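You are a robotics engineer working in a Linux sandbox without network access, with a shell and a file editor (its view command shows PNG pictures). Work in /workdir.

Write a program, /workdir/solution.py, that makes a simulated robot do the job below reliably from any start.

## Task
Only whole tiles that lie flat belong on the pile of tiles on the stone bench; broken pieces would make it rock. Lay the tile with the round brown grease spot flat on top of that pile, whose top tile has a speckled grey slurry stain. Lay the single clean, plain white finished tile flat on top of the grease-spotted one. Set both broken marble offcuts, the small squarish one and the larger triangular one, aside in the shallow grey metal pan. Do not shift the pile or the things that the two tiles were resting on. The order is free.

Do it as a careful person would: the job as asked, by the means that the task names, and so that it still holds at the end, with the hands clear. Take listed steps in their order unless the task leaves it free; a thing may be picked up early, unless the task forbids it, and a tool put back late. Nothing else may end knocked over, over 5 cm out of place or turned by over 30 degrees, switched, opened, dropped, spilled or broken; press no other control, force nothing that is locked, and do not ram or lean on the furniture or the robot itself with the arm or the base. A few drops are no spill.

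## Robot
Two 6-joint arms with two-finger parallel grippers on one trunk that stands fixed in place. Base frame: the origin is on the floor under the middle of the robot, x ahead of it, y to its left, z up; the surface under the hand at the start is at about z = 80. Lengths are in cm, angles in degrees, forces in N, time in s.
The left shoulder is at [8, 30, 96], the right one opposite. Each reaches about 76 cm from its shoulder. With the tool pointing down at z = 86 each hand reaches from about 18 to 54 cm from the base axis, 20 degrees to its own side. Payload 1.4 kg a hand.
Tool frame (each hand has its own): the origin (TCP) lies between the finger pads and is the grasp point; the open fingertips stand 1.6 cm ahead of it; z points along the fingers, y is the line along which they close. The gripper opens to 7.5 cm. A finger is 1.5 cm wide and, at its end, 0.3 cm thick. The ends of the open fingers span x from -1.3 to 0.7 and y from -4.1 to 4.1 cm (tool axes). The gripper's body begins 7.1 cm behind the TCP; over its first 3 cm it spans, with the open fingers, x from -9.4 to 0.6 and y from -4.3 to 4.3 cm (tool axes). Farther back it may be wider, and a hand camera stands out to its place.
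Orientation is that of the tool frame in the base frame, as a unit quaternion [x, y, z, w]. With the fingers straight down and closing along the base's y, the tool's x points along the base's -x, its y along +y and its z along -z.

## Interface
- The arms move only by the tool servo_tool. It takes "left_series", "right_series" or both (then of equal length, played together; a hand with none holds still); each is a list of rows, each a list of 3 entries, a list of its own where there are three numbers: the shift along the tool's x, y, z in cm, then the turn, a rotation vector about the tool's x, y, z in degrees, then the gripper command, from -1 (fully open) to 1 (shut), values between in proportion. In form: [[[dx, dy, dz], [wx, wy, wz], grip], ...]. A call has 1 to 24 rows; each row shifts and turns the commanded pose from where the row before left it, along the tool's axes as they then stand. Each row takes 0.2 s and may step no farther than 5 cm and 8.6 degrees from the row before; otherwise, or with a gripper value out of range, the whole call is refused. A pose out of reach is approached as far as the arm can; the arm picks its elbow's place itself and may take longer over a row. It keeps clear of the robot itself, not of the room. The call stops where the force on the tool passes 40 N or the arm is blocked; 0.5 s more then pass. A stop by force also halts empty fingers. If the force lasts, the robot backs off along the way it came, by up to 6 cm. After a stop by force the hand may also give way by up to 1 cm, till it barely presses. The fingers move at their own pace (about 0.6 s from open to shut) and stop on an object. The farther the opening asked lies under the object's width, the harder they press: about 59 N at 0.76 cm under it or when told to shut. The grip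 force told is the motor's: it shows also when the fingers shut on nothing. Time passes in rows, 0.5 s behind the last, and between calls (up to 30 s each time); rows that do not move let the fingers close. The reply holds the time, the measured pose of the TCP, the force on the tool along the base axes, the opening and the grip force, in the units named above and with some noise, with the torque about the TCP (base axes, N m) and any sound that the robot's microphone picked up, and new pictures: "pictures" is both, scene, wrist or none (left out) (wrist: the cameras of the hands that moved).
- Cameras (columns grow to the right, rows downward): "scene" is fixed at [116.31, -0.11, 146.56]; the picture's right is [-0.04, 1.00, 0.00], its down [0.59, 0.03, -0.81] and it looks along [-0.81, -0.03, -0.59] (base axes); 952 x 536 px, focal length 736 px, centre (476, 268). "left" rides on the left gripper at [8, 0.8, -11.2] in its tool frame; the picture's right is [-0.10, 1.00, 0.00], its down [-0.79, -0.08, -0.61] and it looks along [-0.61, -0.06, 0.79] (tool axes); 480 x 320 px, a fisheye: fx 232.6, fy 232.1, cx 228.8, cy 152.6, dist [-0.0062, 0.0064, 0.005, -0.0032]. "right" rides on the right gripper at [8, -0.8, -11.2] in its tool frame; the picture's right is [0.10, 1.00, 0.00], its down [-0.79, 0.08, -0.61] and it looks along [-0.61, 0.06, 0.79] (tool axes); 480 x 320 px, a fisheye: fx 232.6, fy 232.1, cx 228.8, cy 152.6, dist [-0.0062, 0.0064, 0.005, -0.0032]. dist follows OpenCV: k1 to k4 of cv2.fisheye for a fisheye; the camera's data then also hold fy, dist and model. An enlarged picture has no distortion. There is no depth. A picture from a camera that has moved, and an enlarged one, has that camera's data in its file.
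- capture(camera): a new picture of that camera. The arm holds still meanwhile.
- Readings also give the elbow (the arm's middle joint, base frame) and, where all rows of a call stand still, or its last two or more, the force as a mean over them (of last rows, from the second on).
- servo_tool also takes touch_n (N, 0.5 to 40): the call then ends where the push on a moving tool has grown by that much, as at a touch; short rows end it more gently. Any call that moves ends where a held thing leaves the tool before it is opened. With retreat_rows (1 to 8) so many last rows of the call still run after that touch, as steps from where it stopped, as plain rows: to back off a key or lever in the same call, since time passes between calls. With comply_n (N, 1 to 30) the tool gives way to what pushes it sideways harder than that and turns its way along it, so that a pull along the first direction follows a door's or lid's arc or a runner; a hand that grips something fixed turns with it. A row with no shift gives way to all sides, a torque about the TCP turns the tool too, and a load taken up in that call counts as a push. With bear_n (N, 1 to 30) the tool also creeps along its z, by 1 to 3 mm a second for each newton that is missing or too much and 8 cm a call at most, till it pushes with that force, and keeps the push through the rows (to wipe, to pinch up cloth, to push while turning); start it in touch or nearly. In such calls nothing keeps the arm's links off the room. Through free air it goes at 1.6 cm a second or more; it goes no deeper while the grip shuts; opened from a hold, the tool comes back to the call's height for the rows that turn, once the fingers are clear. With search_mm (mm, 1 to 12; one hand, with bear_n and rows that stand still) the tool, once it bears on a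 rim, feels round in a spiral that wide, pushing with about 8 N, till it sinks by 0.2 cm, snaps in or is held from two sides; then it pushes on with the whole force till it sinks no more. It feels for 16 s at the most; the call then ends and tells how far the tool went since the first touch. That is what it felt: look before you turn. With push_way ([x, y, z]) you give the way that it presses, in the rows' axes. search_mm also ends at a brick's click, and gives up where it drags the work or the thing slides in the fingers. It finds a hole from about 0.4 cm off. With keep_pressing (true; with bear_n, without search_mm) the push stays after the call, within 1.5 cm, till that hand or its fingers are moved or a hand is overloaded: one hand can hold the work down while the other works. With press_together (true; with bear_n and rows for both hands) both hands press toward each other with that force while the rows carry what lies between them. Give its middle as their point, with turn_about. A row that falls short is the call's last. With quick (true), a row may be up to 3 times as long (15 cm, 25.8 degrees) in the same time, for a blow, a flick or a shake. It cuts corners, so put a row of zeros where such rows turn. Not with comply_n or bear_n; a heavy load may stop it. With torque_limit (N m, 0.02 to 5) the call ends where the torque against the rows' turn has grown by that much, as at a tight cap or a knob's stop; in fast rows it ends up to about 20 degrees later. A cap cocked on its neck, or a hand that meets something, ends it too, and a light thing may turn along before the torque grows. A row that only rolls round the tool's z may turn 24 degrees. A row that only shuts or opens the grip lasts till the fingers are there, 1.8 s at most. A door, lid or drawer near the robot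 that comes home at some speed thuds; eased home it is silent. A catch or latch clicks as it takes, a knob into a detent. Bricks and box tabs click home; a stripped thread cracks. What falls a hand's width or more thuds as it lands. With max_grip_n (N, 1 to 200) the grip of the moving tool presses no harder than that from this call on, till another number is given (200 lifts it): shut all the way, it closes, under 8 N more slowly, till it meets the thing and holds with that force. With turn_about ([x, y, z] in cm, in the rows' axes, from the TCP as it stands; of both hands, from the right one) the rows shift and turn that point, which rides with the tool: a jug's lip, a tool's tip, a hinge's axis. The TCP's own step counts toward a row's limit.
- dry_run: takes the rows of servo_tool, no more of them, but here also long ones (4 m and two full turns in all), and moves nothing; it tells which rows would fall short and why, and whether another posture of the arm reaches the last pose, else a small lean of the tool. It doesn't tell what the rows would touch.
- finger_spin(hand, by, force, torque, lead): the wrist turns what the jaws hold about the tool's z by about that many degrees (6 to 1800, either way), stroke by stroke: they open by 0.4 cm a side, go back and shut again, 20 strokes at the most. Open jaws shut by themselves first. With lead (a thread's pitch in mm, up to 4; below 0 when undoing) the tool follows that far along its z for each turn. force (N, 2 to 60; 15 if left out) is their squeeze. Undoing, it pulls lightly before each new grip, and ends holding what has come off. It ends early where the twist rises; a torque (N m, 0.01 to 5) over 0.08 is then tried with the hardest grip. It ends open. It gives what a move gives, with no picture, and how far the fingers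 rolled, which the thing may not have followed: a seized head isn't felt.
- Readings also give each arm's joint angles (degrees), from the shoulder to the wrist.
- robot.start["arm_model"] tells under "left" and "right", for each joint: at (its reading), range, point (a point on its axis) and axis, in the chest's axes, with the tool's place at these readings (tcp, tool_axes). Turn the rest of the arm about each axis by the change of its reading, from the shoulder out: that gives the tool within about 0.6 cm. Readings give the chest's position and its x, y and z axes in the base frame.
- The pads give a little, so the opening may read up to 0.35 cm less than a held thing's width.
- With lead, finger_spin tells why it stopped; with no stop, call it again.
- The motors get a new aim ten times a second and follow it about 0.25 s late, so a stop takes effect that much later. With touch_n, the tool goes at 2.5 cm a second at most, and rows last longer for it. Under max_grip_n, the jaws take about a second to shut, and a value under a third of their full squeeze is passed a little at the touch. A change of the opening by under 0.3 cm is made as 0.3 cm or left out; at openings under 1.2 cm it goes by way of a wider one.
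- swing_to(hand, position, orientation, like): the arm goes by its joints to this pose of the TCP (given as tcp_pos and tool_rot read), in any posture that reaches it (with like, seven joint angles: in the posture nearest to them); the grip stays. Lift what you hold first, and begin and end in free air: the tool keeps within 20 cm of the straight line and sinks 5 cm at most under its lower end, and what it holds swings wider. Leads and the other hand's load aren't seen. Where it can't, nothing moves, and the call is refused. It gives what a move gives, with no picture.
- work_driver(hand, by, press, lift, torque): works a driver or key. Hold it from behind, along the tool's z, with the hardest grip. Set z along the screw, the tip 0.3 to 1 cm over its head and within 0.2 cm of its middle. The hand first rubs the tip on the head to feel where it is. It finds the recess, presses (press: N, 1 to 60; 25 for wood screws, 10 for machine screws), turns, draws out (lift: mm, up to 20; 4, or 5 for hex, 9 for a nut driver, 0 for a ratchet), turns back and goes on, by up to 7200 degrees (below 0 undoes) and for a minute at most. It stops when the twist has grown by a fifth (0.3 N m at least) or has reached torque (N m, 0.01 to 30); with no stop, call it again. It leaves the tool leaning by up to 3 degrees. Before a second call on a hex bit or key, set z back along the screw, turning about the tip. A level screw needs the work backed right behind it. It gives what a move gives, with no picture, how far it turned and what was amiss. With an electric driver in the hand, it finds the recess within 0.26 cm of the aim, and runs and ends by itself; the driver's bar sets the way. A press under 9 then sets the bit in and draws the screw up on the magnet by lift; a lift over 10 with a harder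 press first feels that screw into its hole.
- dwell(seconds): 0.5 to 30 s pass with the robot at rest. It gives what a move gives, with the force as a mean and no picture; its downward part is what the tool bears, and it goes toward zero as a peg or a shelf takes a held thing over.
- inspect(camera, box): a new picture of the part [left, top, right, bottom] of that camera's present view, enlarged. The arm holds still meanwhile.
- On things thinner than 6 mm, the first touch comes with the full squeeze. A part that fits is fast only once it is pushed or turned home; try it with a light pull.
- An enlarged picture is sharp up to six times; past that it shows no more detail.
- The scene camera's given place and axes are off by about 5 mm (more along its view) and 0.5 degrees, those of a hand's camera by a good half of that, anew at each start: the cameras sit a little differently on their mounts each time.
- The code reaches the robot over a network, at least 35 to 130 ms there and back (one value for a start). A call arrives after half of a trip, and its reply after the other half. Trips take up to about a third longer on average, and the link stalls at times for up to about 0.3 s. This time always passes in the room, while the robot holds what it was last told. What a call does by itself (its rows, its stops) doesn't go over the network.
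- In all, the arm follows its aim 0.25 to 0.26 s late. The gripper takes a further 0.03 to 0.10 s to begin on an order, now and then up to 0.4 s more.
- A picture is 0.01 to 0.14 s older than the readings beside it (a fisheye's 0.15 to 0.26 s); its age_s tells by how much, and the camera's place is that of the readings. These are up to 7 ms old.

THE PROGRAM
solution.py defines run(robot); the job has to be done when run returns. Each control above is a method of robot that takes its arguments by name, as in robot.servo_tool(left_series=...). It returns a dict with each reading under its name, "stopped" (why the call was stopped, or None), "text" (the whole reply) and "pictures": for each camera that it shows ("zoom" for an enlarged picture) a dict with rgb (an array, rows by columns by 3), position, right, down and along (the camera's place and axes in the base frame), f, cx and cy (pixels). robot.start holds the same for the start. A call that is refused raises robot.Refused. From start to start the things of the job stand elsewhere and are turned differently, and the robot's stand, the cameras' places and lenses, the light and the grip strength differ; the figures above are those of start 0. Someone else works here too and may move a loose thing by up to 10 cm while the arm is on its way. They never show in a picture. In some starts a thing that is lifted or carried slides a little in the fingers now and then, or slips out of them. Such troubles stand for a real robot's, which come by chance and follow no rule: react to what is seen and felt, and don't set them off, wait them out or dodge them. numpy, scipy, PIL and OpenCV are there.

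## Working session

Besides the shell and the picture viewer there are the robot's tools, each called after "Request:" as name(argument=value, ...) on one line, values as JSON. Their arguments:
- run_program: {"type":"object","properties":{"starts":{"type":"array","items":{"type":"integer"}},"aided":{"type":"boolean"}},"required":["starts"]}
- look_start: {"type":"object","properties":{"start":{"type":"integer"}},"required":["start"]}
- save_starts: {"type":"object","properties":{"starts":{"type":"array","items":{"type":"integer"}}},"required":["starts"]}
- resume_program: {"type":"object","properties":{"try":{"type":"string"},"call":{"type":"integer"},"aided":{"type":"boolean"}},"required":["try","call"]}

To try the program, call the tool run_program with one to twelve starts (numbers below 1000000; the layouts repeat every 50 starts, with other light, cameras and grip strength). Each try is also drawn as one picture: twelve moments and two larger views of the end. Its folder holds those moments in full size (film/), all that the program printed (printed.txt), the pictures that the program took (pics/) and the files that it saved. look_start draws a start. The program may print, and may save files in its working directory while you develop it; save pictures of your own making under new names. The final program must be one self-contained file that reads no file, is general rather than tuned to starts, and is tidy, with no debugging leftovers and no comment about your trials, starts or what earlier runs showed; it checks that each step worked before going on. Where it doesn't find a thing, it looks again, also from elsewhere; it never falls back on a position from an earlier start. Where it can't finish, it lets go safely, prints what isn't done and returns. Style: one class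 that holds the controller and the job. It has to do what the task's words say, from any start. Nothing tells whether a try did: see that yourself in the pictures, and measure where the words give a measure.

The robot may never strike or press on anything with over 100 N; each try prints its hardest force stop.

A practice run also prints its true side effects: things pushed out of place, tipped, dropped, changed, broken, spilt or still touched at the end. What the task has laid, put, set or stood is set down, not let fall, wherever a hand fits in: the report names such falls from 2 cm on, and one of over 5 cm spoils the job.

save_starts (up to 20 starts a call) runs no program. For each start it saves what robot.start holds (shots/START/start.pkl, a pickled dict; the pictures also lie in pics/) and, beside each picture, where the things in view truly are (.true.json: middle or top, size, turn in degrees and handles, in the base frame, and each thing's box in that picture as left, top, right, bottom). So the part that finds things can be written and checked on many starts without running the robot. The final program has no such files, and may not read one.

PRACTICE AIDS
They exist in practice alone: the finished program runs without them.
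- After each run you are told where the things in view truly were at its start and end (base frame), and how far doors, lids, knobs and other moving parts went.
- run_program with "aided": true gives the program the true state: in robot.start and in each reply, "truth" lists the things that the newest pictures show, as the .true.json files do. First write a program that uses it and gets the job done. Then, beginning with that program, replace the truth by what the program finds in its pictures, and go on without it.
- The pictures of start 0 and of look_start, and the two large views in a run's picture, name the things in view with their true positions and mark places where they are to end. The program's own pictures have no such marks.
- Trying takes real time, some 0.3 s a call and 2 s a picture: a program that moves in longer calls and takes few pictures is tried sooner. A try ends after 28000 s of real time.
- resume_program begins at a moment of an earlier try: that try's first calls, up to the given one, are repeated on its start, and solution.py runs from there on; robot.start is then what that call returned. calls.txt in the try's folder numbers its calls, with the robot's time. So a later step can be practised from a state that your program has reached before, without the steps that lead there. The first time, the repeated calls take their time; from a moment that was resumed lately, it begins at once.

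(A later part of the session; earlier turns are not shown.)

```bash
cd /workdir && sed -n 100,141p src/10_kin.py && sed -n 1,20p src/20_est.py && cat src/30_find.py
```

```text
            moments = np.cross(centre[..., None, :] - points, -0.0981 * mass * UP)
            return (moments * directions).sum(-1) * (np.arange(6) <= link)

        own = (torques(1, 1.5, points[..., 1:3, :].mean(-2)) + torques(2, 1.0, points[..., 2:4, :].mean(-2))
               + torques(3, 0.9, place(tools @ pose(arm.wrist)))
               + torques(5, 0.7, place(tools @ pose([-4.4, 0, -8.5]))))
        if burden is None and arm.load:
            burden = arm.borne * arm.load.mass, place(tools @ arm.load.pose)
        load = torques(5, *burden) if burden else 0 * own
        return np.concatenate([swings, directions], -1), own, load

    def error_basis(self, hand, tools):
        """How each of an arm's error terms nudges the tool: joint offsets, give under weight,
        the place of the arm's foot, the place of the TCP and a slow drift."""
        swings, own, load = self.strains(hand, tools)
        eye = np.broadcast_to(np.eye(3), axes(tools).shape)
        shifts, turns = np.concatenate([eye, 0 * eye], -1), np.concatenate([0 * eye, eye], -1)
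        span = place(tools)[..., None, :] - self.arms[hand].points[0]
        foot = np.concatenate([np.radians(np.cross(eye, span)), eye], -1)
        tip = np.concatenate([np.swapaxes(axes(tools), -1, -2), 0 * eye], -1)
        give = (swings * (own + load)[..., None])[..., 1:, :]
        return np.swapaxes(np.concatenate([swings, give, shifts, foot, tip, shifts, turns], -2), -1, -2)

    def to_command(self, hand, tools, leads=0):
        """Where to aim so that the soft joints bring a loaded hand to these readings, with the
        joints' aims running ahead by the leads."""
        swings, _, load = self.strains(hand, tools)
        return nudged(tools, (swings * (leads - load * SOFTNESS)[..., None]).sum(-2))

    def to_true(self, hand, tools):
        return nudged(tools, self.error_basis(hand, tools) @ self.state[self.arms[hand].slot])

    def to_reading(self, hand, tools, rounds=1):
        guess = tools
        for _ in range(rounds):
            guess = nudged(tools, -self.error_basis(hand, guess) @ self.state[self.arms[hand].slot])
        return guess

    def tool(self, hand):
        """Where the hand truly is."""
        return self.to_true(hand, self.reading(hand))

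    # -------------------------------------------------------------- the filter

    def new_slot(self, deviations):
        slot = len(self.state) + np.arange(len(deviations))
        self.state = np.pad(self.state, (0, len(slot)))
        self.doubt = np.pad(self.doubt, (0, len(slot)))
        self.doubt[slot, slot] = np.square(deviations)
        return slot

    def set_doubt(self, thing, deviations):
        """Forget how well a thing's pose was known."""
        self.doubt[thing.slot], self.doubt[:, thing.slot] = 0, 0
        self.doubt[thing.slot, thing.slot] = np.square(deviations)

    def loosen(self, thing, deviations):
        """Allow that a thing has moved a little; a held one turns about the TCP."""
        gain = (lever(place(thing.pose)) if thing.holder else np.eye(6)) * deviations
        self.doubt[np.ix_(thing.slot, thing.slot)] += gain @ gain.T

    def add_thing(self, name, kind, outline, height, where, deviations, mass=0.0):
    # -------------------------------------------------------------- finding things

    def from_above(self, view, kind, z, region, cell):
        """A channel redrawn as a map of the plane at height z, with rows along y: the map,
        the cells' places, and which cells the camera sees."""
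        grid = np.stack(np.meshgrid(np.arange(*region[:2], cell), np.arange(*region[2:], cell)), -1)
        spots = pixels(view.picture, view.camera, at_height(grid, z)).astype(np.float32)
        flat = cv2.remap(view.channels[kind], spots[..., 0], spots[..., 1], cv2.INTER_LINEAR,
                         borderMode=cv2.BORDER_REPLICATE)
        coarse = at_height(grid[::3, ::3], z)
        shown = self.visible(view, coarse.reshape(-1, 3)).reshape(coarse.shape[:2])
        return flat, grid, shown.repeat(3, 0).repeat(3, 1)[:len(grid), :grid.shape[1]]

    def score_map(self, view, kind, outline, z, region, cell, yaws, unseen=0.15):
        """How well an outline at height z fits at each cell: the score, its yaw and the cell's
        place.  It scores by its weakest sides, so that a blotch or a corner does not pass."""
        flat, grid, shown = self.from_above(view, kind, z, region, cell)
        flat = cv2.GaussianBlur(flat, (0, 0), 0.7)
        pad = int(norm(outline).max() / cell) + 3
        rows, columns = flat.shape

        def moved(image, step):
            matrix = np.float32([[1, 0, -step[0]], [0, 1, -step[1]]])
            return cv2.warpAffine(image, matrix, (columns, rows), borderMode=cv2.BORDER_REPLICATE)

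        def along(padded, spots):
            corners = np.round(spots / cell).astype(int) + pad
            return sum(padded[j:j + rows, i:i + columns] for i, j in corners) / len(corners)

        cover = np.pad(shown.astype(np.float32), pad)
        best, best_yaw = np.zeros(flat.shape, np.float32), np.zeros(flat.shape)
        for yaw in yaws:
            corners = outline @ turn(yaw * UP)[:2, :2].T
            score = np.ones(flat.shape, np.float32)
            for start, end, normal in zip(corners, np.roll(corners, -1, 0), outward(corners)):
                if kind == "pan":
                    inner, outer = moved(flat, -1.2 / cell * normal), moved(flat, 1.2 / cell * normal)
                    contrast = np.tanh((inner + outer) / 2 - np.abs(inner - outer) / 4 - flat)
                else:
                    inner, outer = moved(flat, -1.5 * normal), moved(flat, 1.5 * normal)
                    contrast = np.tanh(inner - outer) * np.clip(inner - 2.6, 0, 1)
                spots = start + np.linspace(0.12, 0.88, 14 if kind == "pan" else 8)[:, None] * (end - start)
                side = along(np.pad(contrast * shown, pad), spots) + unseen * (1 - along(cover, spots))
                score *= np.maximum(side, 0.01)
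            best_yaw[score > best] = yaw
            best = np.maximum(best, score)
        return best ** (1 / len(outline)), best_yaw, at_height(grid, z)

    def search(self, views, *arguments, **options):
        """The best place for an outline in any of the views, as (score, pose)."""
        found = []
        for view in views:
            scores, yaws, places = self.score_map(view, *arguments, **options)
            index = np.unravel_index(scores.argmax(), scores.shape)
            found.append((scores[index], pose(places[index], turn(yaws[index] * UP))))
        return max(found, key=lambda fit: fit[0])

    def tile_faces(self, views, heights):
        """The three places on which the views agree best that a tile's top face lies there."""
        total, strongest, yaws = 0.0, 0.0, 0.0
        for view in views:
            scores, yaw, places = map(np.array, zip(*(self.score_map(
                view, "marble", TILE, z, TILE_REGION, 0.4, range(0, 180, 6)) for z in heights)))
            total = total + gaussian_filter(maximum_filter(scores ** 2, (2, 7, 7)), (0.6, 2.5, 2.5), mode="nearest")
            yaws, strongest = np.where(scores > strongest, yaw, yaws), np.maximum(scores, strongest)
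        found = []
        for _ in range(3):
            index = np.unravel_index(total.argmax(), total.shape)
            offsets = places - places[index]
            yaw = yaws.ravel()[(strongest * (norm(offsets) < 2.5)).argmax()]
            found.append(pose(places[index], turn(yaw * UP)))
            total[norm(offsets[..., :2]) < 11] = 0
        return found

    def stain(self, views, face):
        """How much darker in blue a face's middle is than its border, by the sharpest views."""
        grid = np.array(list(product(np.linspace(-6.3, 6.3, 43), np.linspace(-4.8, 4.8, 33))))
        points, total, weights = apply(face.pose, at_height(grid, 0)), 0.0, 1e-9
        for view in views:
            shown = self.visible(view, points, face)
            middle, border = shown[norm(grid) < 3], shown[norm(grid) > 5]
            if middle.mean() > 0.8 and border.mean() > 0.3:
                spots = pixels(view.picture, view.camera, points)
                blue = sample(view.rgb[..., 2], spots)
                weight = np.linalg.eigvalsh(np.cov(spots.T))[0]
                total += weight * (1 - np.percentile(blue[norm(grid) < 3][middle], 10)
                                   / np.median(blue[norm(grid) > 5][border]))
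                weights += weight
        return total / weights

    def recognise(self, views, tile):
        """Whether the face that shows in a tile's place is its own, and not the one beneath."""
        stain = self.stain(views, tile)
        return min(self.stains, key=lambda name: abs(self.stains[name] - stain)) == tile.name

    def rack_under(self, views, face):
        """How well a wooden rack under the face explains the views, and where it stands."""
        (x, y, top), cell = place(face.pose) - SLAB * UP, 0.4
        wood = other = 0
        for view, z in product(views, (top - 0.8, BENCH + 0.8)):
            flat, grid, shown = self.from_above(view, "rack", z, around(face.pose, 20), cell)
            wood, other = wood + (shown & (flat > 1)), other + (shown & (flat <= 1))
        evidence = np.clip((wood - 2.0 * other) / (wood + other + 1), -1, 1).astype(np.float32)
        found = []
        for yaw in heading(levelled(face.pose)) + np.array([0, -6, 6, -12, 12]):
            kernel = outside(RACK, (grid - [x, y])[22:-21, 22:-21] @ turn(yaw * UP)[:2, :2]) < 0
            score = cv2.filter2D(evidence, -1, (kernel / kernel.sum()).astype(np.float32))
            score[norm(grid - [x, y]) > 9] = -1
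            index = np.unravel_index(score.argmax(), score.shape)
            found.append((score[index], pose([*grid[index], top], turn(yaw * UP))))
        return max(found, key=lambda fit: fit[0])

    def fit_faces(self, views, need):
        """Add the three tile faces, and go through the views again with the readings of their
        time to place the faces exactly.  False, and all is undone, unless they are borne out."""
        present, before, shares = self.reply, (self.state, self.doubt), {}
        for number, where in enumerate(self.tile_faces(views, np.arange(BENCH + 1, BENCH + 19, 1.5))):
            self.add_thing(number, "marble", TILE, SLAB, where, [1.2, 1.2, 1.4, 0.05, 0.05, 4], TILE_MASS)
        for view, face in product(views, self.things.values()):
            self.reply = view.reply
            shares.setdefault(face.name, []).extend(self.observe(view, [face]).values())
        self.reply = present
        if all(seen and np.median(seen) > need for seen in shares.values()):
            return True
        self.things, (self.state, self.doubt) = {}, before
        return False

    def name_tiles(self, views):
        """Tell the three faces apart by their stains and by what they lie on, and add the supports."""
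        faces = list(self.things.values())
        stains = {face.name: self.stain(views, face) for face in faces}
        racks = {face.name: self.rack_under(views, face) for face in faces}
        clean, *stained = sorted(faces, key=lambda face: stains[face.name])
        pile, spotted = sorted(stained, key=lambda face: stains[face.name] + max(racks[face.name][0], 0) / 2)
        self.things = {}
        self.stains = {name: stains[face.name] for name, face in zip(("pile", *TILES), (pile, spotted, clean))}
        for face, name in ((spotted, TILES[0]), (clean, TILES[1])):
            (score, rack), top = racks[face.name], place(face.pose)[2] - SLAB
            if score > 0.1:
                self.add_thing(name + " support", "rack", RACK, top - BENCH, rack, [1.1, 1.1, 0.1, 0.05, 0.05, 4])
            else:
                self.add_thing(name + " support", "wheel", WHEEL, top - BENCH, shifted(face.pose, -SLAB * UP),
                               [0.9, 0.9, 0.05, 0.05, 0.05, 0.05])
            face.name, self.things[name] = name, face
        pile.name, pile.height, self.things["pile"] = "pile", place(pile.pose)[2] - BENCH, pile

    def find_pan(self, views):
        """Search the views for the pan.  True if it was found."""
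        score, where = self.search(views, "pan", PAN, BENCH + PAN_HEIGHT / 2, WITHIN_REACH, 0.25, range(0, 180, 3))
        if score > 0.55:
            self.add_thing("pan", "pan", PAN, PAN_HEIGHT, shifted(where, PAN_HEIGHT / 2 * UP), [0.4] * 6)
        return score > 0.55

    def confirm_pan(self, view):
        """Whether a close view, which may show only a part of the pan, bears its place out."""
        pan = self.things["pan"]
        score, where = self.search([view], "pan", PAN, BENCH + PAN_HEIGHT / 2, around(pan.pose, 13), 0.2,
                                   heading(pan.pose) + np.arange(-6, 7, 1.5), unseen=0.5)
        where = shifted(where, PAN_HEIGHT / 2 * UP)
        if score > 0.62 and norm(place(where) - place(pan.pose)) < 2:
            pan.pose = where
            return True
        return False

    def find_offcut(self, name, views):
        """Search the views for an offcut, if need be also upside down.  True if it was found."""
        self.forget(name)
        fits = []
        for outline in (OFFCUTS[name], OFFCUTS[name][::-1] * [-1, 1]):
            if not fits or fits[0][0] < 0.9:
                score, where = self.search(views, "marble", outline, BENCH + SLAB, WITHIN_REACH, 0.2, range(0, 360, 6))
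                fits.append((score - 0.04 * len(fits), where, outline))
        score, where, outline = max(fits, key=lambda fit: fit[0])
        if score < 0.9 and len(views) > 1 and self.find_fallen(name, views):
            return True
        if score > LIKENESS[name]:
            self.add_thing(name, "offcut", outline, SLAB, where, [0.9, 0.9, 0.1, 0.05, 0.05, 5], OFFCUT_MASS)
        return name in self.things

    def find_tile(self, name, views):
        """Search for a tile on its support, on the pile and on the bench.  True if it was found."""
        self.forget(name)
        for base in (self.things[name + " support"], self.things[self.top]):
            score, where = self.search(views, "marble", TILE, place(base.pose)[2] + SLAB,
                                       around(base.pose, 18), 0.4, range(0, 180, 4))
            if score > 0.75 and outside(self.prism(base)[0], place(where)) < 0:
                tile = self.add_thing(name, "marble", TILE, SLAB, where, [0.8, 0.8, 0.3, 1, 1, 4], TILE_MASS)
                if self.recognise(views, tile):
                    return True
                del self.things[name]
        return self.find_fallen(name, views)

    def edge_field(self, views, grid, cell):
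        """What the views agree on at each place of a grid in space, as four rows: the way in which
        brightness rises there, and a matrix M for which d M d rates an edge along d.  It is blank
        close to the known things, and counts against an edge inside them."""
        field, count = 0, 1.5
        for view in views:
            slope = cv2.Sobel(view.channels["offcut"], -1, 1, 0) + 1j * cv2.Sobel(view.channels["offcut"], -1, 0, 1)
            slope /= np.hypot(np.abs(slope), 1.0)
            spots = pixels(view.picture, view.camera, grid)
            coarse = grid[::3, ::3, ::3]
            shown = self.visible(view, coarse.reshape(-1, 3)).reshape(coarse.shape[:3])
            shown = shown[np.ix_(*(np.minimum((np.arange(n) + 1) // 3, (n - 1) // 3) for n in grid.shape[:3]))]
            blur = np.clip(0.4 * cell * view.picture["f"] / norm(grid.mean((0, 1, 2)) - place(view.camera)), 0.7, 3)
            single, double = (sample(gaussian_filter(slope.conj() ** power, blur) * blur, spots)[..., None]
                              for power in (1, 2))
            motion = unit(np.stack(np.gradient((spots @ [1, 1j]).astype(np.complex64)), -1)) * 2 ** 0.5
            rows = np.concatenate([single, -double * motion], -1) * shown[..., None]
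            field, count = field + (rows[..., None] * motion[..., None, :]).real, count + shown
        room = self.room(grid)[..., None, None]
        blank = np.eye(4, 3, -1) * np.minimum(room + 0.6, 0)
        return np.where(room < 0.7, blank, field / count[..., None, None]).astype(np.float32)

    @staticmethod
    def rate_slab(outline, poses, field, origin, cell):
        """How well a slab at these poses fits an edge field: by edges along all its sides and,
        the more so the smaller it is, by faces that are brighter the more they look up."""
        top, foot = np.split(slab_corners(outline), 2)
        starts, ends = np.array([top, foot, top]), np.array([np.roll(top, -1, 0), np.roll(foot, -1, 0), foot])
        points = np.linspace(starts, ends, 11, axis=2)[:, :, 1::2]
        ways, normals, ups = unit(ends - starts)[0], at_height(outward(outline), 0), np.tile(UP, (len(top), 1))
        faces = np.array([[ups, -ups, normals], [normals, normals, np.roll(normals, 1, 0)]])
        into_faces = np.array([[-normals, -normals, ways], [-ups, ups, -np.roll(ways, 1, 0)]])
        cells = np.round((apply(poses, points.reshape(-1, 3)) - origin) / cell).astype(int)
        cells = np.ravel_multi_index(np.moveaxis(cells, -1, 0), field.shape[:3], mode="clip")
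        edges = field.reshape(-1, 4, 3)[cells.reshape(len(poses), *points.shape[:3])].mean(3)
        ways = ways @ np.swapaxes(axes(poses), -1, -2)
        sides = np.einsum("nsi,nsij,nsj->ns", ways, edges[:, :2, :, 1:].mean(1), ways)
        light = np.maximum(np.einsum("fesi,ni->nfes", faces, poses[:, 2, :3]), 0) ** 2
        rise = np.einsum("nfes,fesi,nesi->n", light, into_faces, edges[..., 0, :] @ axes(poses)[:, None])
        share = min(0.5, 1.6 / norm(outline).max())
        return ((np.maximum(sides, -0.03) + 0.04).prod(1) ** ((1 - share) / len(outline))
                * (np.maximum(rise / light.sum((1, 2, 3)), -0.01) + 0.04) ** share)

    def fit_slab(self, outline, views, near):
        """The best pose near a place for a slab that touches the bench in any attitude, and its
        score: the best of many guesses climb through ever sharper copies of the edge field."""
        size = 2 * norm(outline).max()
        cell, (left, right, front, back) = 0.2 + size / 77, around(near, 12 + size / 2)
        grid = np.moveaxis(np.mgrid[left:right:cell, front:back:cell, BENCH - cell:BENCH + 0.9 * size + 1:cell], 0, -1)
        field, origin = self.edge_field(views, grid, cell), grid[0, 0, 0]
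        x, y, yaw, tilt = self.random.uniform([left, front, 0, 0], [right, back, 360, 180], (150000, 4)).T
        lowest = self.random.choice(np.degrees(np.arctan2(*outward(outline).T)), len(x))
        rotations = Rotation.from_euler("ZXZ", np.c_[yaw, tilt, lowest + 180], degrees=True).as_matrix()
        crowd = grounded(outline, pose(np.c_[x, y, 0 * x], rotations))
        for stage, blur in enumerate(np.geomspace(max(size / 14, 0.5), cell / 2, 6)):
            soft = gaussian_filter(field, (blur / cell,) * 3 + (0, 0)) * float(np.hypot(1, blur / cell))

            def rate(poses):
                return np.concatenate([self.rate_slab(outline, part, soft, origin, cell)
                                       for part in np.array_split(poses, len(poses) // 4000 + 1)])

            crowd = crowd[np.argsort(-rate(crowd))[:int(1000 / 1.6 ** stage)]]
            for _ in range(4):
                steps = self.random.normal(0, blur * np.repeat([0.7, 100 / size], 3), (len(crowd), 16, 6))
                brood = grounded(outline, nudged(crowd[:, None], steps * np.linspace(0, 1.2, 16)[:, None]))
                crowd = brood[np.arange(len(crowd)), rate(brood.reshape(-1, 4, 4)).reshape(-1, 16).argmax(1)]
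        scores = rate(crowd)
        return scores.max(), crowd[scores.argmax()]

    def find_fallen(self, name, views):
        """Search near its last place for a tile or offcut that leans on something or stands on
        edge.  True if it was found.  A tile's x axis is made to point down or away."""
        if name not in self.last_places:
            return False
        outline = OFFCUTS.get(name, TILE)
        score, where = self.fit_slab(outline, views, self.last_places[name])
        if score < 0.18 or name in OFFCUTS and abs(where[2, 2]) > 0.98:
            return False
        if name in TILES:
            x, z = np.sign([where[0, 0] - where[2, 0], where[2, 2]])
            where = where @ pose([0, 0, min(z, 0) * SLAB], np.diag([x, x * z, z]))
        kind, mass = ("marble", TILE_MASS) if name in TILES else ("offcut", OFFCUT_MASS)
        self.add_thing(name, kind, outline, SLAB, where, [0.6, 0.6, 0.3, 3, 3, 3], mass).fallen = True
        return True

    def sweep(self, higher=0):
        """Views of the bench from several places of each empty hand, and then from the scene
        camera with those hands out of the way.  After a setback the places vary a little."""
        empty = [hand for hand in HANDS if self.arms[hand].load is None]
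        for hand, ((x, y, z), yaw, pitch) in product(empty, OUTLOOKS):
            x, y = (x, y) + self.random.uniform(-3, 3, 2) * any(self.setbacks.values())
            outlook = hand_pose([x, y * SIDES[hand], BENCH + z + higher], yaw * SIDES[hand], pitch - 2.5 * higher)
            self.make_room_for(hand)
            if self.clearance(hand, outlook, OPEN) > 1 and self.leeway(hand, outlook) > 0:
                self.travel(hand, outlook)
                yield self.capture(hand)
        for hand in empty:
            self.rest(hand)
        yield self.capture("scene")

    def survey(self):
        """Find the pile, the two tiles and what they rest on, the pan and the offcuts."""
        self.things, views = {}, []
        for hand in HANDS:
            tool = self.tool(hand)
            self.reach(hand, shifted(tool, [-2, 0, BENCH + 20 - place(tool)[2]]), pace=3)
        for higher, need in ((0, 0.75), (6, FOUND)):
            views += self.sweep(higher)
            if self.fit_faces(views, need):
                break
        else:
            raise Setback("the pile and the two tiles were not all found")
        zooms = [(self.zoom_view(face), face) for face in self.things.values()]
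        self.name_tiles(views + [view for view, face in zooms if view and self.observe(view, [face])])
        self.find_pan(views)
        for name in OFFCUTS:
            self.find_offcut(name, views)
        self.watch([self.things[name + " support"] for name in TILES])

    def review(self):
        """Look everything over, and search for what is not where it was."""
        loose = {**dict.fromkeys(OFFCUTS, self.find_offcut), **dict.fromkeys(TILES, self.find_tile)}
        for name in loose.keys() & self.things.keys():
            self.loosen(self.things[name], [0.3, 0.3, 0, 0, 0, 2])
        for higher in (0, 6):
            views, votes = [], dict.fromkeys(loose, 0)
            for view in self.sweep(higher):
                views.append(view)
                for name, share in self.take_in(view).items():
                    votes[name] = votes.get(name, 0) + (1 if share >= FOUND else -0.6)
            found = [self.find_pan(views)]
            found += [votes[name] > 0 or name in self.stacked or find(name, views) for name, find in loose.items()]
            if all(found):
                break
        if self.stacked:
            top = self.things[self.stacked.pop()]
            if self.is_flush(top, 1.5) and (top.name == TILES[0] or votes[top.name] > 0 and self.recognise(views, top)):
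                self.stacked.append(top.name)
```

```bash
cd /workdir && cat src/40_space.py src/50_move.py
```

```text
    # -------------------------------------------------------------- free space

    def prism(self, thing):
        """The upright prism that a thing takes up, as outline, bottom and top."""
        where = self.where(thing)
        if thing.fallen:
            corners = apply(where, slab_corners(thing.outline))
            return corners[ConvexHull(corners[:, :2]).vertices, :2], corners[:, 2].min(), corners[:, 2].max()
        top = place(where)[2]
        return apply(where, at_height(thing.outline, 0))[:, :2], top - thing.height, top

    @staticmethod
    def rim(slab):
        """Points along the lower edges of a tile or offcut, in its own axes."""
        sides = np.roll(slab.outline, 1, 0) - slab.outline
        return at_height(np.concatenate([slab.outline + share * sides for share in np.arange(6) / 6]), -SLAB)

    @staticmethod
    def finger_points(opening):
        points = []
        for z in [*np.arange(FINGER_TIP, -5, -0.65), FINGER_Z[0]]:
            spread = np.linspace(FINGER_EDGE, np.interp(z, FINGER_Z, FINGER_X), 3 + int(FINGER_TIP - z))
            depth = opening / 2 + np.array([0, np.interp(z, FINGER_Z, FINGER_THICK)])
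            points += [[x, side * y, z] for x, y, side in product(spread, depth, (-1, 1))]
        return np.array(points)

    def arm_balls(self, hand, tools, opening):
        """The arm as balls (centres, radii); the fingers come first, as bare points."""
        fingers = self.finger_points(opening)
        rail = list(product(np.linspace(-8.4, -0.4, 5), np.linspace(-3.2, 3.2, 5), [-8.0]))
        barrel = [[-4.4, 0, z] for z in (-11, -14, -17, -20)]
        stalk = [[x, 0, -11.4] for x in (0, 2, 4, 6)] + [place(self.arms[hand].mount)]
        local = np.concatenate([fingers, rail, barrel, [[-8.2, 0, -10]], stalk])
        radii = [0.0] * len(fingers) + [1.3] * len(rail) + [3.3] * 4 + [2.0] + [0.8] * 4 + [1.9]
        joints = self.joints_for(hand, tools)
        _, points, _ = self.forward(hand, np.where(np.isnan(joints), self.arms[hand].at, joints))
        shares = np.linspace(0, 0.8, 5)[:, None]
        links = [points[..., i:i + 1, :] * (1 - shares) + points[..., i + 1:i + 2, :] * shares for i in (1, 2)]
        centres = np.concatenate([apply(tools, local), links[0][..., 2:, :], links[1], points[..., 3:5, :]], -2)
        return centres, np.array(radii + [4.5] * 8 + [4.0] * 2)

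    def solids(self, skip):
        """Prisms for the robot's trunk and for the things that stand on the bench."""
        found = [TRUNK] if "pile" in self.things else [TRUNK, UNSURVEYED]
        for thing in self.things.values():
            if thing.holder is not None or thing.name in skip:
                continue
            outline, bottom, top = self.prism(thing)
            middle = outline.mean(0)
            if thing.kind == "pan":
                outer, inner = (middle + scale * (outline - middle) for scale in (1.03, 0.92))
                found += [(np.array([outer[i - 1], outer[i], inner[i], inner[i - 1]]), bottom, top)
                          for i in range(4)]
            else:
                found.append((outline, bottom, top))
            if thing.kind == "rack":
                found.append((middle + 1.08 * (outline - middle), bottom, bottom + 2))
        return found

    def room(self, points, skip=()):
        """How far points lie from the trunk and from the things on the bench."""
        return reduce(np.minimum, (distance(solid, points) for solid in self.solids(skip)))

    def clearance(self, hand, tools, opening, skip=(), load=None):
        """How far the arm and its load stay from everything but the things to skip, with the
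        hand at these poses and the other one, if empty, at rest.  The fingers are allowed
        closer than the rest of the arm."""
        centres, radii = self.arm_balls(hand, tools, opening)
        bulky = radii > 0
        if load is not None:
            rim = self.rim(load)
            centres = np.concatenate([centres, apply(tools @ load.pose, rim)], -2)
            radii, bulky = np.pad(radii, (0, len(rim))), np.pad(bulky, (0, len(rim)))
        gaps = np.minimum(centres[..., 2] - BENCH + 1.5 * ~bulky, self.room(centres, skip))
        other = HANDS[1 - HANDS.index(hand)]
        balls, sizes = self.arm_balls(other, self.tool(other) if self.arms[other].load else self.rest_pose(other), OPEN)
        apart = norm(centres[..., bulky, None, :] - balls[sizes > 1.5]) - sizes[sizes > 1.5] - 6
        gaps[..., bulky] = np.minimum(gaps[..., bulky], apart.min(-1))
        return (gaps - radii - 0.4 * bulky).min(-1)

    # -------------------------------------------------------------- moving

    def call(self, control, **arguments):
        self.reply = {**self.reply, **getattr(self.robot, control)(**arguments)}
        return self.reply

    def steer(self, hand, aims, **options):
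        """Send the steps from each aim to the next.  False if the hand was stopped on the way."""
        sizes = norm(step_between(aims[:-1], aims[1:]).reshape(-1, 2, 3))
        aims = np.concatenate([aims[:1], *map(self.between, aims, aims[1:], (sizes / ROW).max(1).astype(int) + 1)])
        steps = step_between(aims[:-1], aims[1:]).reshape(-1, 2, 3) @ axes(aims[:-1])
        grip = float(np.clip(1 - 2 * self.arms[hand].opening / OPEN, -1, 1))
        rows = [[*step.tolist(), grip] for step in steps]
        for first in range(0, len(rows), 24):
            if self.call("servo_tool", **{hand + "_series": rows[first:first + 24]}, **options)["stopped"]:
                return False
        return True

    def send(self, hand, path, **options):
        """Lead the hand from its present reading through these.  Each joint's aim runs ahead by
        as much as friction holds it back, so it changes sides where the joint turns round."""
        arm, path = self.arms[hand], np.concatenate([self.reading(hand)[None], path])
        leads = [arm.lead]
        for change in np.nan_to_num(np.diff(self.joints_for(hand, path), axis=0)):
            leads.append(np.clip(leads[-1] + 5 * change, -FRICTION, FRICTION))
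        arm.lead = leads[-1]
        return self.steer(hand, self.to_command(hand, path, np.array(leads)), **options)

    def bear(self, hand, share):
        """Take up a share of the load's weight, or hand it over, without moving."""
        before = self.to_command(hand, self.reading(hand))
        self.arms[hand].borne = share
        after = self.to_command(hand, self.reading(hand))
        return self.steer(hand, np.concatenate([before[None], self.between(before, after, 5)]))

    def grip(self, hand, opening, steps=1):
        """Open or shut the fingers on the spot."""
        for value in np.linspace(self.width(hand), opening, steps + 1)[1:]:
            self.arms[hand].opening = value
            self.send(hand, np.array([self.reading(hand)] * 2))

    def shut(self, hand, width):
        """Close the fingers gently to a thing's width, and then squeeze with a single order;
        a small last step might be left out, and the grip would stay weak."""
        self.grip(hand, width, steps=max(1, int((self.width(hand) - width) / 0.6)))
        self.grip(hand, 0.0)

    @staticmethod
    def between(start, end, count):
        return nudged(start, np.linspace(0, 1, count + 1)[1:, None] * step_between(start, end))

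    def line(self, hand, goal, pace=2.0, settle=0, **options):
        """Move straight to a true pose, so many cm a row, and then work off the joints' lag."""
        goal = self.to_reading(hand, goal, 3)
        for attempt in range(settle + 1):
            step = step_between(self.reading(hand), goal)
            if attempt and norm(step[:3]) < 0.12 and norm(step[3:]) < 0.5:
                break
            count = int(max(norm(step[:3]), norm(step[3:]) / 2.5) / min(pace, 3.0)) + 1
            if not self.send(hand, self.between(self.reading(hand), goal, count), **options):
                return False
        return True

    def reach(self, hand, goal, pace=2.0, settle=0):
        if not self.line(hand, goal, pace, settle):
            raise Setback(f"the {hand} hand was stopped: {self.reply['stopped']}")

    def creep(self, hand, goal, pace, settle):
        """Move straight in short legs, each of which makes up for what the last one missed."""
        here = self.tool(hand)
        for leg in self.between(here, goal, int(norm(place(goal) - place(here)) / 1.6) + 1)[:-1]:
            self.reach(hand, leg, pace)
        self.reach(hand, goal, pace, settle)

    def route(self, hand, goal, room):
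        """Joint angles along the shortest way to a pose that keeps well clear of everything."""
        arm, here = self.arms[hand], self.tool(hand)
        opening = max(self.width(hand), arm.opening)

        def joints(tool):
            return self.joints_for(hand, self.to_reading(hand, tool, 3))

        def eased(tool):
            options = [shifted(tool, rise * UP - back * tool[:3, 2])
                       for rise, back in ((6, 0), (12, 0), (0, 6), (8, 6), (16, 6))]
            return [[]] + [[joints(option)] for option in options if self.leeway(hand, option) > 0]

        start, end = self.joints_for(hand, self.reading(hand)), joints(goal)
        if np.isnan(start).any():
            start = np.array(self.reply[hand + "_joint angles"])[JOINTS]
        middles = [[], [joints(self.rest_pose(hand))], [(start + end) / 2 - [0, 20, 10, -20, 0, 0]]]
        ways = [np.array([start, *first, *middle, *last, end])
                for first, middle, last in product(eased(here), middles, eased(goal))]
        ways.sort(key=lambda way: norm(np.diff(way, axis=0)).sum())
        need = np.minimum(self.clearance(hand, np.array([here, goal]), opening, load=arm.load) - 0.2, room)
        best, best_spare = None, -1.0
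        for way in ways:
            way = np.concatenate([np.linspace(a, b, int(np.abs(b - a).max() / 4) + 2)
                                  for a, b in zip(way, way[1:])])
            if np.isnan(way).any() or (way[1:] < arm.limits[:, 0] - 3).any() or (way[1:] > arm.limits[:, 1] + 3).any():
                continue
            tools = self.to_true(hand, self.forward(hand, way)[0])
            wanted = np.minimum(room, (need + 0.15 * norm(place(tools)[:, None] - place(tools)[[0, -1]])).min(1))
            spare = (self.clearance(hand, tools, opening, load=arm.load) - wanted).min()
            if spare > best_spare:
                best, best_spare = way, spare
            if spare >= 0:
                break
        if best is None:
            raise Setback(f"the {hand} hand finds no clear way")
        return best

    def travel(self, hand, goal, room=3.0, pace=3.2):
        """Bring the hand to a true pose through free air, by its joints."""
        way = self.route(hand, goal, room)
        fine = np.concatenate([np.linspace(a, b, 8, endpoint=False) for a, b in zip(way, way[1:])] + [way[-1:]])
        tools = self.forward(hand, fine)[0]
        steps = step_between(tools[:-1], tools[1:])
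        rows = np.cumsum(np.maximum(norm(steps[:, :3]), norm(steps[:, 3:]) / 2.2)) / pace
        marks = np.linspace(0, rows[-1], int(rows[-1]) + 2)[1:]
        path = tools[1:][np.minimum(np.searchsorted(rows, marks), len(rows) - 1)]
        if not self.send(hand, path):
            raise Setback(f"the {hand} hand was stopped: {self.reply['stopped']}")
        self.reach(hand, goal)

    def rest_pose(self, hand):
        return hand_pose([30, 44 * SIDES[hand], BENCH + 22], 30 * SIDES[hand], 75)

    def rest(self, hand):
        if norm(place(self.tool(hand)) - place(self.rest_pose(hand))) > 4:
            self.travel(hand, self.rest_pose(hand))

    def make_room_for(self, hand):
        other = HANDS[1 - HANDS.index(hand)]
        if self.arms[other].load is None:
            self.rest(other)

    # -------------------------------------------------------------- looking

    def capture(self, source):
        return self.view(source, self.call("capture", camera=source)["pictures"][source])

    def zoom_view(self, thing, margin=20):
        """An enlarged picture of the part of the scene camera's view that holds a thing."""
        spots = pixels(self.scene, self.camera("scene"), apply(self.where(thing), at_height(1.25 * thing.outline, 0)))
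        size = np.array(self.scene["rgb"].shape[1::-1])
        low, high = np.maximum(spots.min(0) - margin, 0), np.minimum(spots.max(0) + margin, size)
        if (high - low < 1.5 * margin).any():
            return None
        box = [int(edge) for edge in (*low, *high)]
        return self.view("scene", self.call("inspect", camera="scene", box=box)["pictures"]["zoom"])

    def look(self, hand):
        """Update the things, and the arm, from the hand's camera."""
        return self.take_in(self.capture(hand))

    def watch(self, things, need=FOUND):
        """Update each of the things from an enlarged scene picture."""
        shares = {}
        for thing in things:
            view = self.zoom_view(thing)
            shares.update(self.observe(view, [thing], need) if view else {})
        return shares

    def sight(self, hand, thing, close=False):
        """Make sure with the hand's camera, or else the scene's, that a thing is where it was or
        close to there.  From close by, the fingers and their shadow may hide much of it, and
        steep faces hardly stand out from the bench."""
        view = self.capture(hand)
        if self.take_in(view).get(thing.name, close) >= (0.3 if close else FOUND) or thing.fallen:
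            return
        if not close:
            self.loosen(thing, [1, 1, 0.05, 0, 0, 5])
            if self.observe(view, [thing], need=0.7).get(thing.name, 0) >= 0.7:
                return
        if self.watch([thing], need=0.7).get(thing.name, 0) < 0.7:
            raise Setback(f"the {thing.name} is not where it was")
        self.look(hand)

    def approach(self, thing, planner):
        """Bring a hand to where it sees a thing closely, until the plan made from there holds."""
        hand = None
        for _ in range(4):
            plan = planner(thing)
            step = step_between(self.tool(plan.hand), plan.path[0])
            if plan.hand == hand and norm(step[:3]) < 3 and norm(step[3:]) < 15:
                self.arms[hand].opening = plan.opening
                return plan
            hand = plan.hand
            self.make_room_for(hand)
            self.arms[hand].opening = plan.opening
            self.travel(hand, plan.path[0])
            self.sight(hand, thing)
        return plan
```

```bash
cd /workdir && cat src/60_tiles.py
```

```text
    # -------------------------------------------------------------- holding

    def take_hold(self, hand, thing, where, deviations):
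        thing.origin, thing.holder, thing.pose = thing.pose, hand, np.linalg.inv(self.tool(hand)) @ where
        self.arms[hand].load, self.arms[hand].borne = thing, 0.0
        self.set_doubt(thing, deviations)

    def let_go(self, thing, z):
        """Note that a thing now lies flat with its top at height z."""
        where = self.where(thing)
        self.arms[thing.holder].load, thing.holder, thing.fallen = None, None, False
        thing.pose = pose([*place(where)[:2], z], turn(heading(where) * UP))
        self.set_doubt(thing, [0.7, 0.7, 0.1, 0.05, 0.05, 4])

    def check_hold(self, thing):
        """Make sure that a thing is still between the fingers, shut them again if they have
        gone slack, and see where it has slid to."""
        for _ in range(4):
            if self.reply[thing.holder + "_grip_force"] < 25:
                self.grip(thing.holder, 0.0)
        self.loosen(thing, [0.7, 0.05, 0.7, 3, 5, 3] if thing.name in TILES else [0.4, 0.1, 0.4, 2, 5, 2])
        if thing.name in TILES and self.watch([thing]).get(thing.name, 1) < FOUND:
            self.loosen(thing, [1.5, 0.1, 1.5, 6, 15, 6])
            self.watch([thing])
        self.look(thing.holder)
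        if self.width(thing.holder) < 0.4:
            raise Setback(f"the {thing.name} slipped out of the fingers")

    # -------------------------------------------------------------- the tiles

    @staticmethod
    def finger_face():
        z, x = np.meshgrid(np.arange(FINGER_TIP, -6.7, -0.3), np.arange(FINGER_EDGE, -9.5, -0.285))
        return np.c_[x.ravel(), 0 * x.ravel(), z.ravel()][(x >= np.interp(z, FINGER_Z, FINGER_X)).ravel()]

    def overhang(self, grips):
        """How far a tile must overhang the pile for the lower finger to stay clear of it."""
        points = apply(grips, self.finger_face())
        return np.where(np.abs(points[..., 1]) < 6.6, points[..., 0], -9).max(-1) + 7.5 + 0.7

    @staticmethod
    def seat(tile):
        """How a tile rests, with the end to be pinched towards its -x."""
        return tile.pose if tile.fallen else levelled(tile.pose)

    def pinches(self, tile):
        """Ways to pinch a tile by its faces clear of what it rests on: the tool's pose in the
        tile's axes, the overhang that the lower finger needs on the pile, and a cost."""
        face = self.finger_face()
        spots = np.array(list(product(np.arange(-8, -4, 0.2), np.arange(-6.6, 6.7, 0.2), [-SLAB / 2])))
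        found = []
        for roll, yaw in product((-90, 90), range(-60, 61, 10)):
            grips = hand_pose(spots, yaw, 0, roll)
            points = apply(grips, face)[..., :2]
            under = outside(TILE, points) < 0
            count = under.sum(1)
            middle = (points * under[..., None]).sum(1) / np.maximum(count, 1)[:, None]
            spread = (points - middle[:, None]) * under[..., None]
            spread = np.swapaxes(spread, 1, 2) @ spread / np.maximum(count, 1)[:, None, None]
            sag = norm(np.linalg.solve(spread + 1e-3 * np.eye(2), middle[..., None])[..., 0])
            overhang = self.overhang(grips)
            usable = (count > 25) & (overhang < 5.2) & ~(under & (face[:, 2] < -4)).any(1)
            grips, overhang, sag = grips[usable], overhang[usable], sag[usable]
            fingers = apply(self.seat(tile) @ grips, self.finger_points(3.2 + 1.5 * tile.fallen))
            gap = np.minimum(self.room(fingers, [tile.name]), fingers[..., 2] - BENCH - 1).min(1)
            cost = sag + 40 * np.maximum(0.9 - gap, 0) + 8 * np.maximum(overhang - 3.5, 0)
            order = np.flatnonzero(gap > 0.5)[np.argsort(cost[gap > 0.5])]
            found += [Record(grip=grips[i], overhang=overhang[i], cost=cost[i])
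                      for i in (order[::8] if tile.fallen else order[:40:4])]
        return found

    def laid_pose(self, overhang, tip=0):
        """Where the tile is to be when it is let go over the pile."""
        return tipped(levelled(self.things[self.top].pose) @ pose([-overhang, 0, SLAB]), 7.5, tip)

    @staticmethod
    def pinch_path(grip, normal=UP):
        """The poses from which a hand looks at a tile with this normal and slides on to it."""
        ahead = unit(grip[:3, 2] - (grip[:3, 2] @ normal) * normal)
        before = nudged(grip, np.r_[-4.5 * ahead, 4 * np.cross(normal, ahead)])
        return np.array([shifted(before, 8 * UP), before, grip])

    @staticmethod
    def carry_path(start, end):
        height = max(place(start)[2], place(end)[2]) + 3.5
        return np.array([start, *(shifted(tool, (height - place(tool)[2]) * UP) for tool in (start, end)), end])

    def along(self, corners):
        return np.concatenate([corners[:1], *(self.between(a, b, 6) for a, b in zip(corners, corners[1:]))])

    def tip_costs(self, hand, paths, tiles):
        """The cost of each tilt of a tile, by how near to their stops it brings the joints."""
        spare = np.minimum(self.leeway(hand, paths[..., 1, :, :]), self.leeway(hand, paths[..., 2, :, :], tiles) + 2)
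        return (2.5 * TIPS + self.stretch(hand, paths[..., 2, :, :])
                + 3 * np.maximum(6 - spare, 0) + 1000 * (spare < 1.5))

    def plan_tile(self, tile):
        """The cheapest pinch with which one arm can take the tile to the pile.  Where the wrist
        cannot hold the tool level, the tile is tipped as it is taken or laid."""
        seat, support = self.seat(tile), self.things[tile.name + " support"]
        pivot = min(7.5, apply(np.linalg.inv(seat) @ support.pose, at_height(support.outline, 0))[:, 0].max())
        options, plans = self.pinches(tile), []
        takes = np.array([[tipped(seat, pivot, tip) for tip in TIPS[:1 if tile.fallen else None]]] * len(options))
        lays = np.array([[self.laid_pose(option.overhang, tip) for tip in TIPS] for option in options])
        paths = [np.array([[self.pinch_path(where @ option.grip, normal) for where in row]
                           for option, row in zip(options, wheres)])
                 for wheres, normal in ((takes, seat[:3, 2]), (lays, UP))]
        for hand in HANDS if options else ():
            costs, here = [self.tip_costs(hand, *ends) for ends in zip(paths, (takes, lays))], self.tool(hand)
            for option, take, lay, take_cost, lay_cost in zip(options, *paths, *costs):
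                for tip, path, cost in zip(TIPS, take, take_cost):
                    detour = norm(step_between(here, path[0])[3:]) > 15
                    plans.append(Record(hand=hand, grip=option.grip, pivot=pivot, tip=tip, path=path,
                                        lay=lay[lay_cost.argmin()],
                                        opening=min(OPEN, 3.2 + 1.5 * tile.fallen + 0.45 * tip),
                                        cost=option.cost + cost + lay_cost.min() + 6 * detour))
        for plan in sorted(plans, key=lambda plan: plan.cost)[:400]:
            if plan.cost < 1000 and self.is_clear(plan, tile):
                return plan
        raise Setback(f"no way to pinch the {tile.name}")

    def is_clear(self, plan, tile):
        """Whether the arm can follow a plan for a tile without touching anything else."""
        carry = self.along(self.carry_path(plan.path[2], plan.lay[2]))
        stages = [(self.along(plan.path), plan.opening, None), (self.along(plan.lay[1:]), 4.0, None)]
        if tile.fallen:
            stages += [(self.between(plan.path[2], shifted(plan.path[2], 5 * UP), 3), SLAB, None)]
        else:
            stages += [(carry, SLAB, None), (carry[4:-4], SLAB, Record(outline=TILE, pose=np.linalg.inv(plan.grip)))]
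        return all(self.leeway(plan.hand, path).min() > 0
                   and self.clearance(plan.hand, path, opening, [tile.name], load).min() > 0.4
                   for path, opening, load in stages)

    def take_tile(self, tile):
        plan = self.approach(tile, self.plan_tile)
        hand = plan.hand

        def pinched():
            return tipped(self.seat(tile), plan.pivot, plan.tip)

        self.reach(hand, self.pinch_path(pinched() @ plan.grip, self.seat(tile)[:3, 2])[1], settle=2)
        self.sight(hand, tile, close=True)
        self.creep(hand, pinched() @ plan.grip, pace=0.8, settle=2)
        self.look(hand)
        self.shut(hand, SLAB + 0.1)
        if not 0.5 < self.width(hand) < 1.4:
            raise Setback(f"the fingers did not close on the {tile.name}")
        tile.pose = self.seat(tile)
        self.take_hold(hand, tile, pinched(), [0.1, 0.2, 0.1, 1, 1, 1])
        self.bear(hand, 1.0)

    def plan_laying(self, tile):
        """Where to let the tile go, as it now sits in the fingers, and by how much it is tipped."""
        grip = np.linalg.inv(tile.pose)
        wheres = np.array([self.laid_pose(self.overhang(grip), tip) for tip in TIPS])
        best = self.tip_costs(tile.holder, np.array([self.pinch_path(where @ grip) for where in wheres]), wheres).argmin()
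        return wheres[best] @ grip, TIPS[best]

    def lay_tile(self, tile):
        hand, here = tile.holder, self.tool(tile.holder)
        lifted = shifted(here, 5 * UP) if tile.fallen else self.carry_path(here, self.plan_laying(tile)[0])[1]
        self.reach(hand, lifted, pace=1.2, settle=1)
        self.check_hold(tile)
        goal = self.plan_laying(tile)[0]
        if tile.fallen:
            self.travel(hand, shifted(goal, 3.5 * UP), room=2.0, pace=1.5)
            tile.fallen = False
        self.reach(hand, shifted(goal, max(3.5, place(self.tool(hand))[2] - place(goal)[2]) * UP), pace=1.2, settle=1)
        for height in (1.3, 0.0):
            self.check_hold(tile)
            goal, tip = self.plan_laying(tile)
            self.reach(hand, shifted(goal, height * UP), pace=0.8, settle=3)
        self.release_tile(tile, place(self.laid_pose(0))[2], tip)

    def release_tile(self, tile, z, tip):
        hand, here = tile.holder, self.tool(tile.holder)
        self.bear(hand, 0.0)
        self.let_go(tile, z)
        for opening in np.geomspace(1.6, min(OPEN, 4.5 + 0.5 * tip), 4):
            self.grip(hand, opening)
            self.reach(hand, here)
        self.creep(hand, self.pinch_path(here)[1], pace=1.2, settle=1)
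        self.reach(hand, self.pinch_path(here)[0], pace=1.2)

    def misfit(self, tile):
        """A tile's pose in the axes of the place where it would lie flush on the pile."""
        return np.linalg.inv(self.laid_pose(0)) @ levelled(tile.pose)

    def on_pile(self, tile):
        return not (tile.holder or tile.fallen) and (np.abs(place(self.misfit(tile))) < [7.0, 5.5, 0.7]).all()

    def is_flush(self, tile, tolerance):
        misfit = self.misfit(tile)
        return (self.on_pile(tile) and norm(place(misfit)[:2]) < tolerance
                and abs(heading(misfit)) < 4.5 * tolerance)

    def push_path(self, tile, normal, pitch):
        """The poses by which a hand pushes one side of a tile into line with the sloping edges
        of both open fingers: from where it looks, from where it starts, and where it ends."""
        edge = pose([*(normal * TILE[0]), 0], turn(np.degrees(np.arctan2(-normal[1], -normal[0])) * UP))
        grip = hand_pose([0, 0, 0], 0, pitch) @ pose([-np.interp(0.7, FINGER_Z, FINGER_X), 0, -0.7])
        start = levelled(tile.pose) @ edge @ pose([-RUN_UP, 0, 0])
        end = self.laid_pose(0) @ edge @ pose([-0.35, 0, 0])
        end = end @ pose([0, place(np.linalg.inv(end) @ start)[1], 0])
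        return np.array([shifted(start, 5 * UP), start, end]) @ grip

    def plan_push(self, tile):
        """A hand and its way for pushing the side of the tile that juts out most."""
        normals, plans = outward(TILE), []
        juts = (apply(self.misfit(tile), at_height(TILE, 0))[:, :2] @ normals.T).max(0) - (TILE * normals).sum(1)
        normal = normals[juts.argmax()]
        for hand, pitch in product(HANDS, (52, 48, 56, 60, 44, 66)):
            path = self.push_path(tile, normal, pitch)
            spare = self.leeway(hand, self.along(path)).min()
            if spare > 0 and self.clearance(hand, self.along(path)[:7], OPEN).min() > 0.5:
                near = norm(place(self.tool(hand)) - place(path[0])) < 15
                cost = abs(pitch - 52) - min(spare, 12) + self.stretch(hand, path[2]) - 3 * near
                plans.append(Record(hand=hand, normal=normal, pitch=pitch, path=path, opening=OPEN, cost=cost))
        if not plans:
            raise Setback(f"no way to push the {tile.name} into line")
        return min(plans, key=lambda plan: plan.cost)

    def push_tile(self, tile):
        plan = self.approach(tile, self.plan_push)
        self.reach(plan.hand, plan.path[1], settle=2)
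        self.look(plan.hand)
        above, start, end = self.push_path(tile, plan.normal, plan.pitch)
        self.creep(plan.hand, end, pace=0.5, settle=1)
        for tool in (start, above):
            self.reach(plan.hand, tool)
        push = place(end) - place(start)
        tile.pose = pose(place(tile.pose) + push * max(0, 1 - RUN_UP / norm(push)), axes(self.laid_pose(0)))
        self.set_doubt(tile, [0.7, 0.7, 0.1, 0.05, 0.05, 3])

    def stack_tile(self, tile):
        if tile.holder is None and not self.on_pile(tile):
            self.take_tile(tile)
        if tile.holder:
            self.lay_tile(tile)
        for pushes in range(5):
            view = self.zoom_view(tile)
            if not (view and self.observe(view, [tile]).get(tile.name, 0) >= FOUND
                    and self.on_pile(tile) and self.recognise([view], tile)):
                self.forget(tile.name)
                raise Setback(f"the {tile.name} is not on the pile")
            if self.is_flush(tile, min(0.8 + 0.1 * pushes + 0.2 * self.setbacks[tile.name], 1.4)):
                self.stacked.append(tile.name)
                return
            self.push_tile(tile)
        raise Setback(f"the {tile.name} is not in line with the pile")
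```

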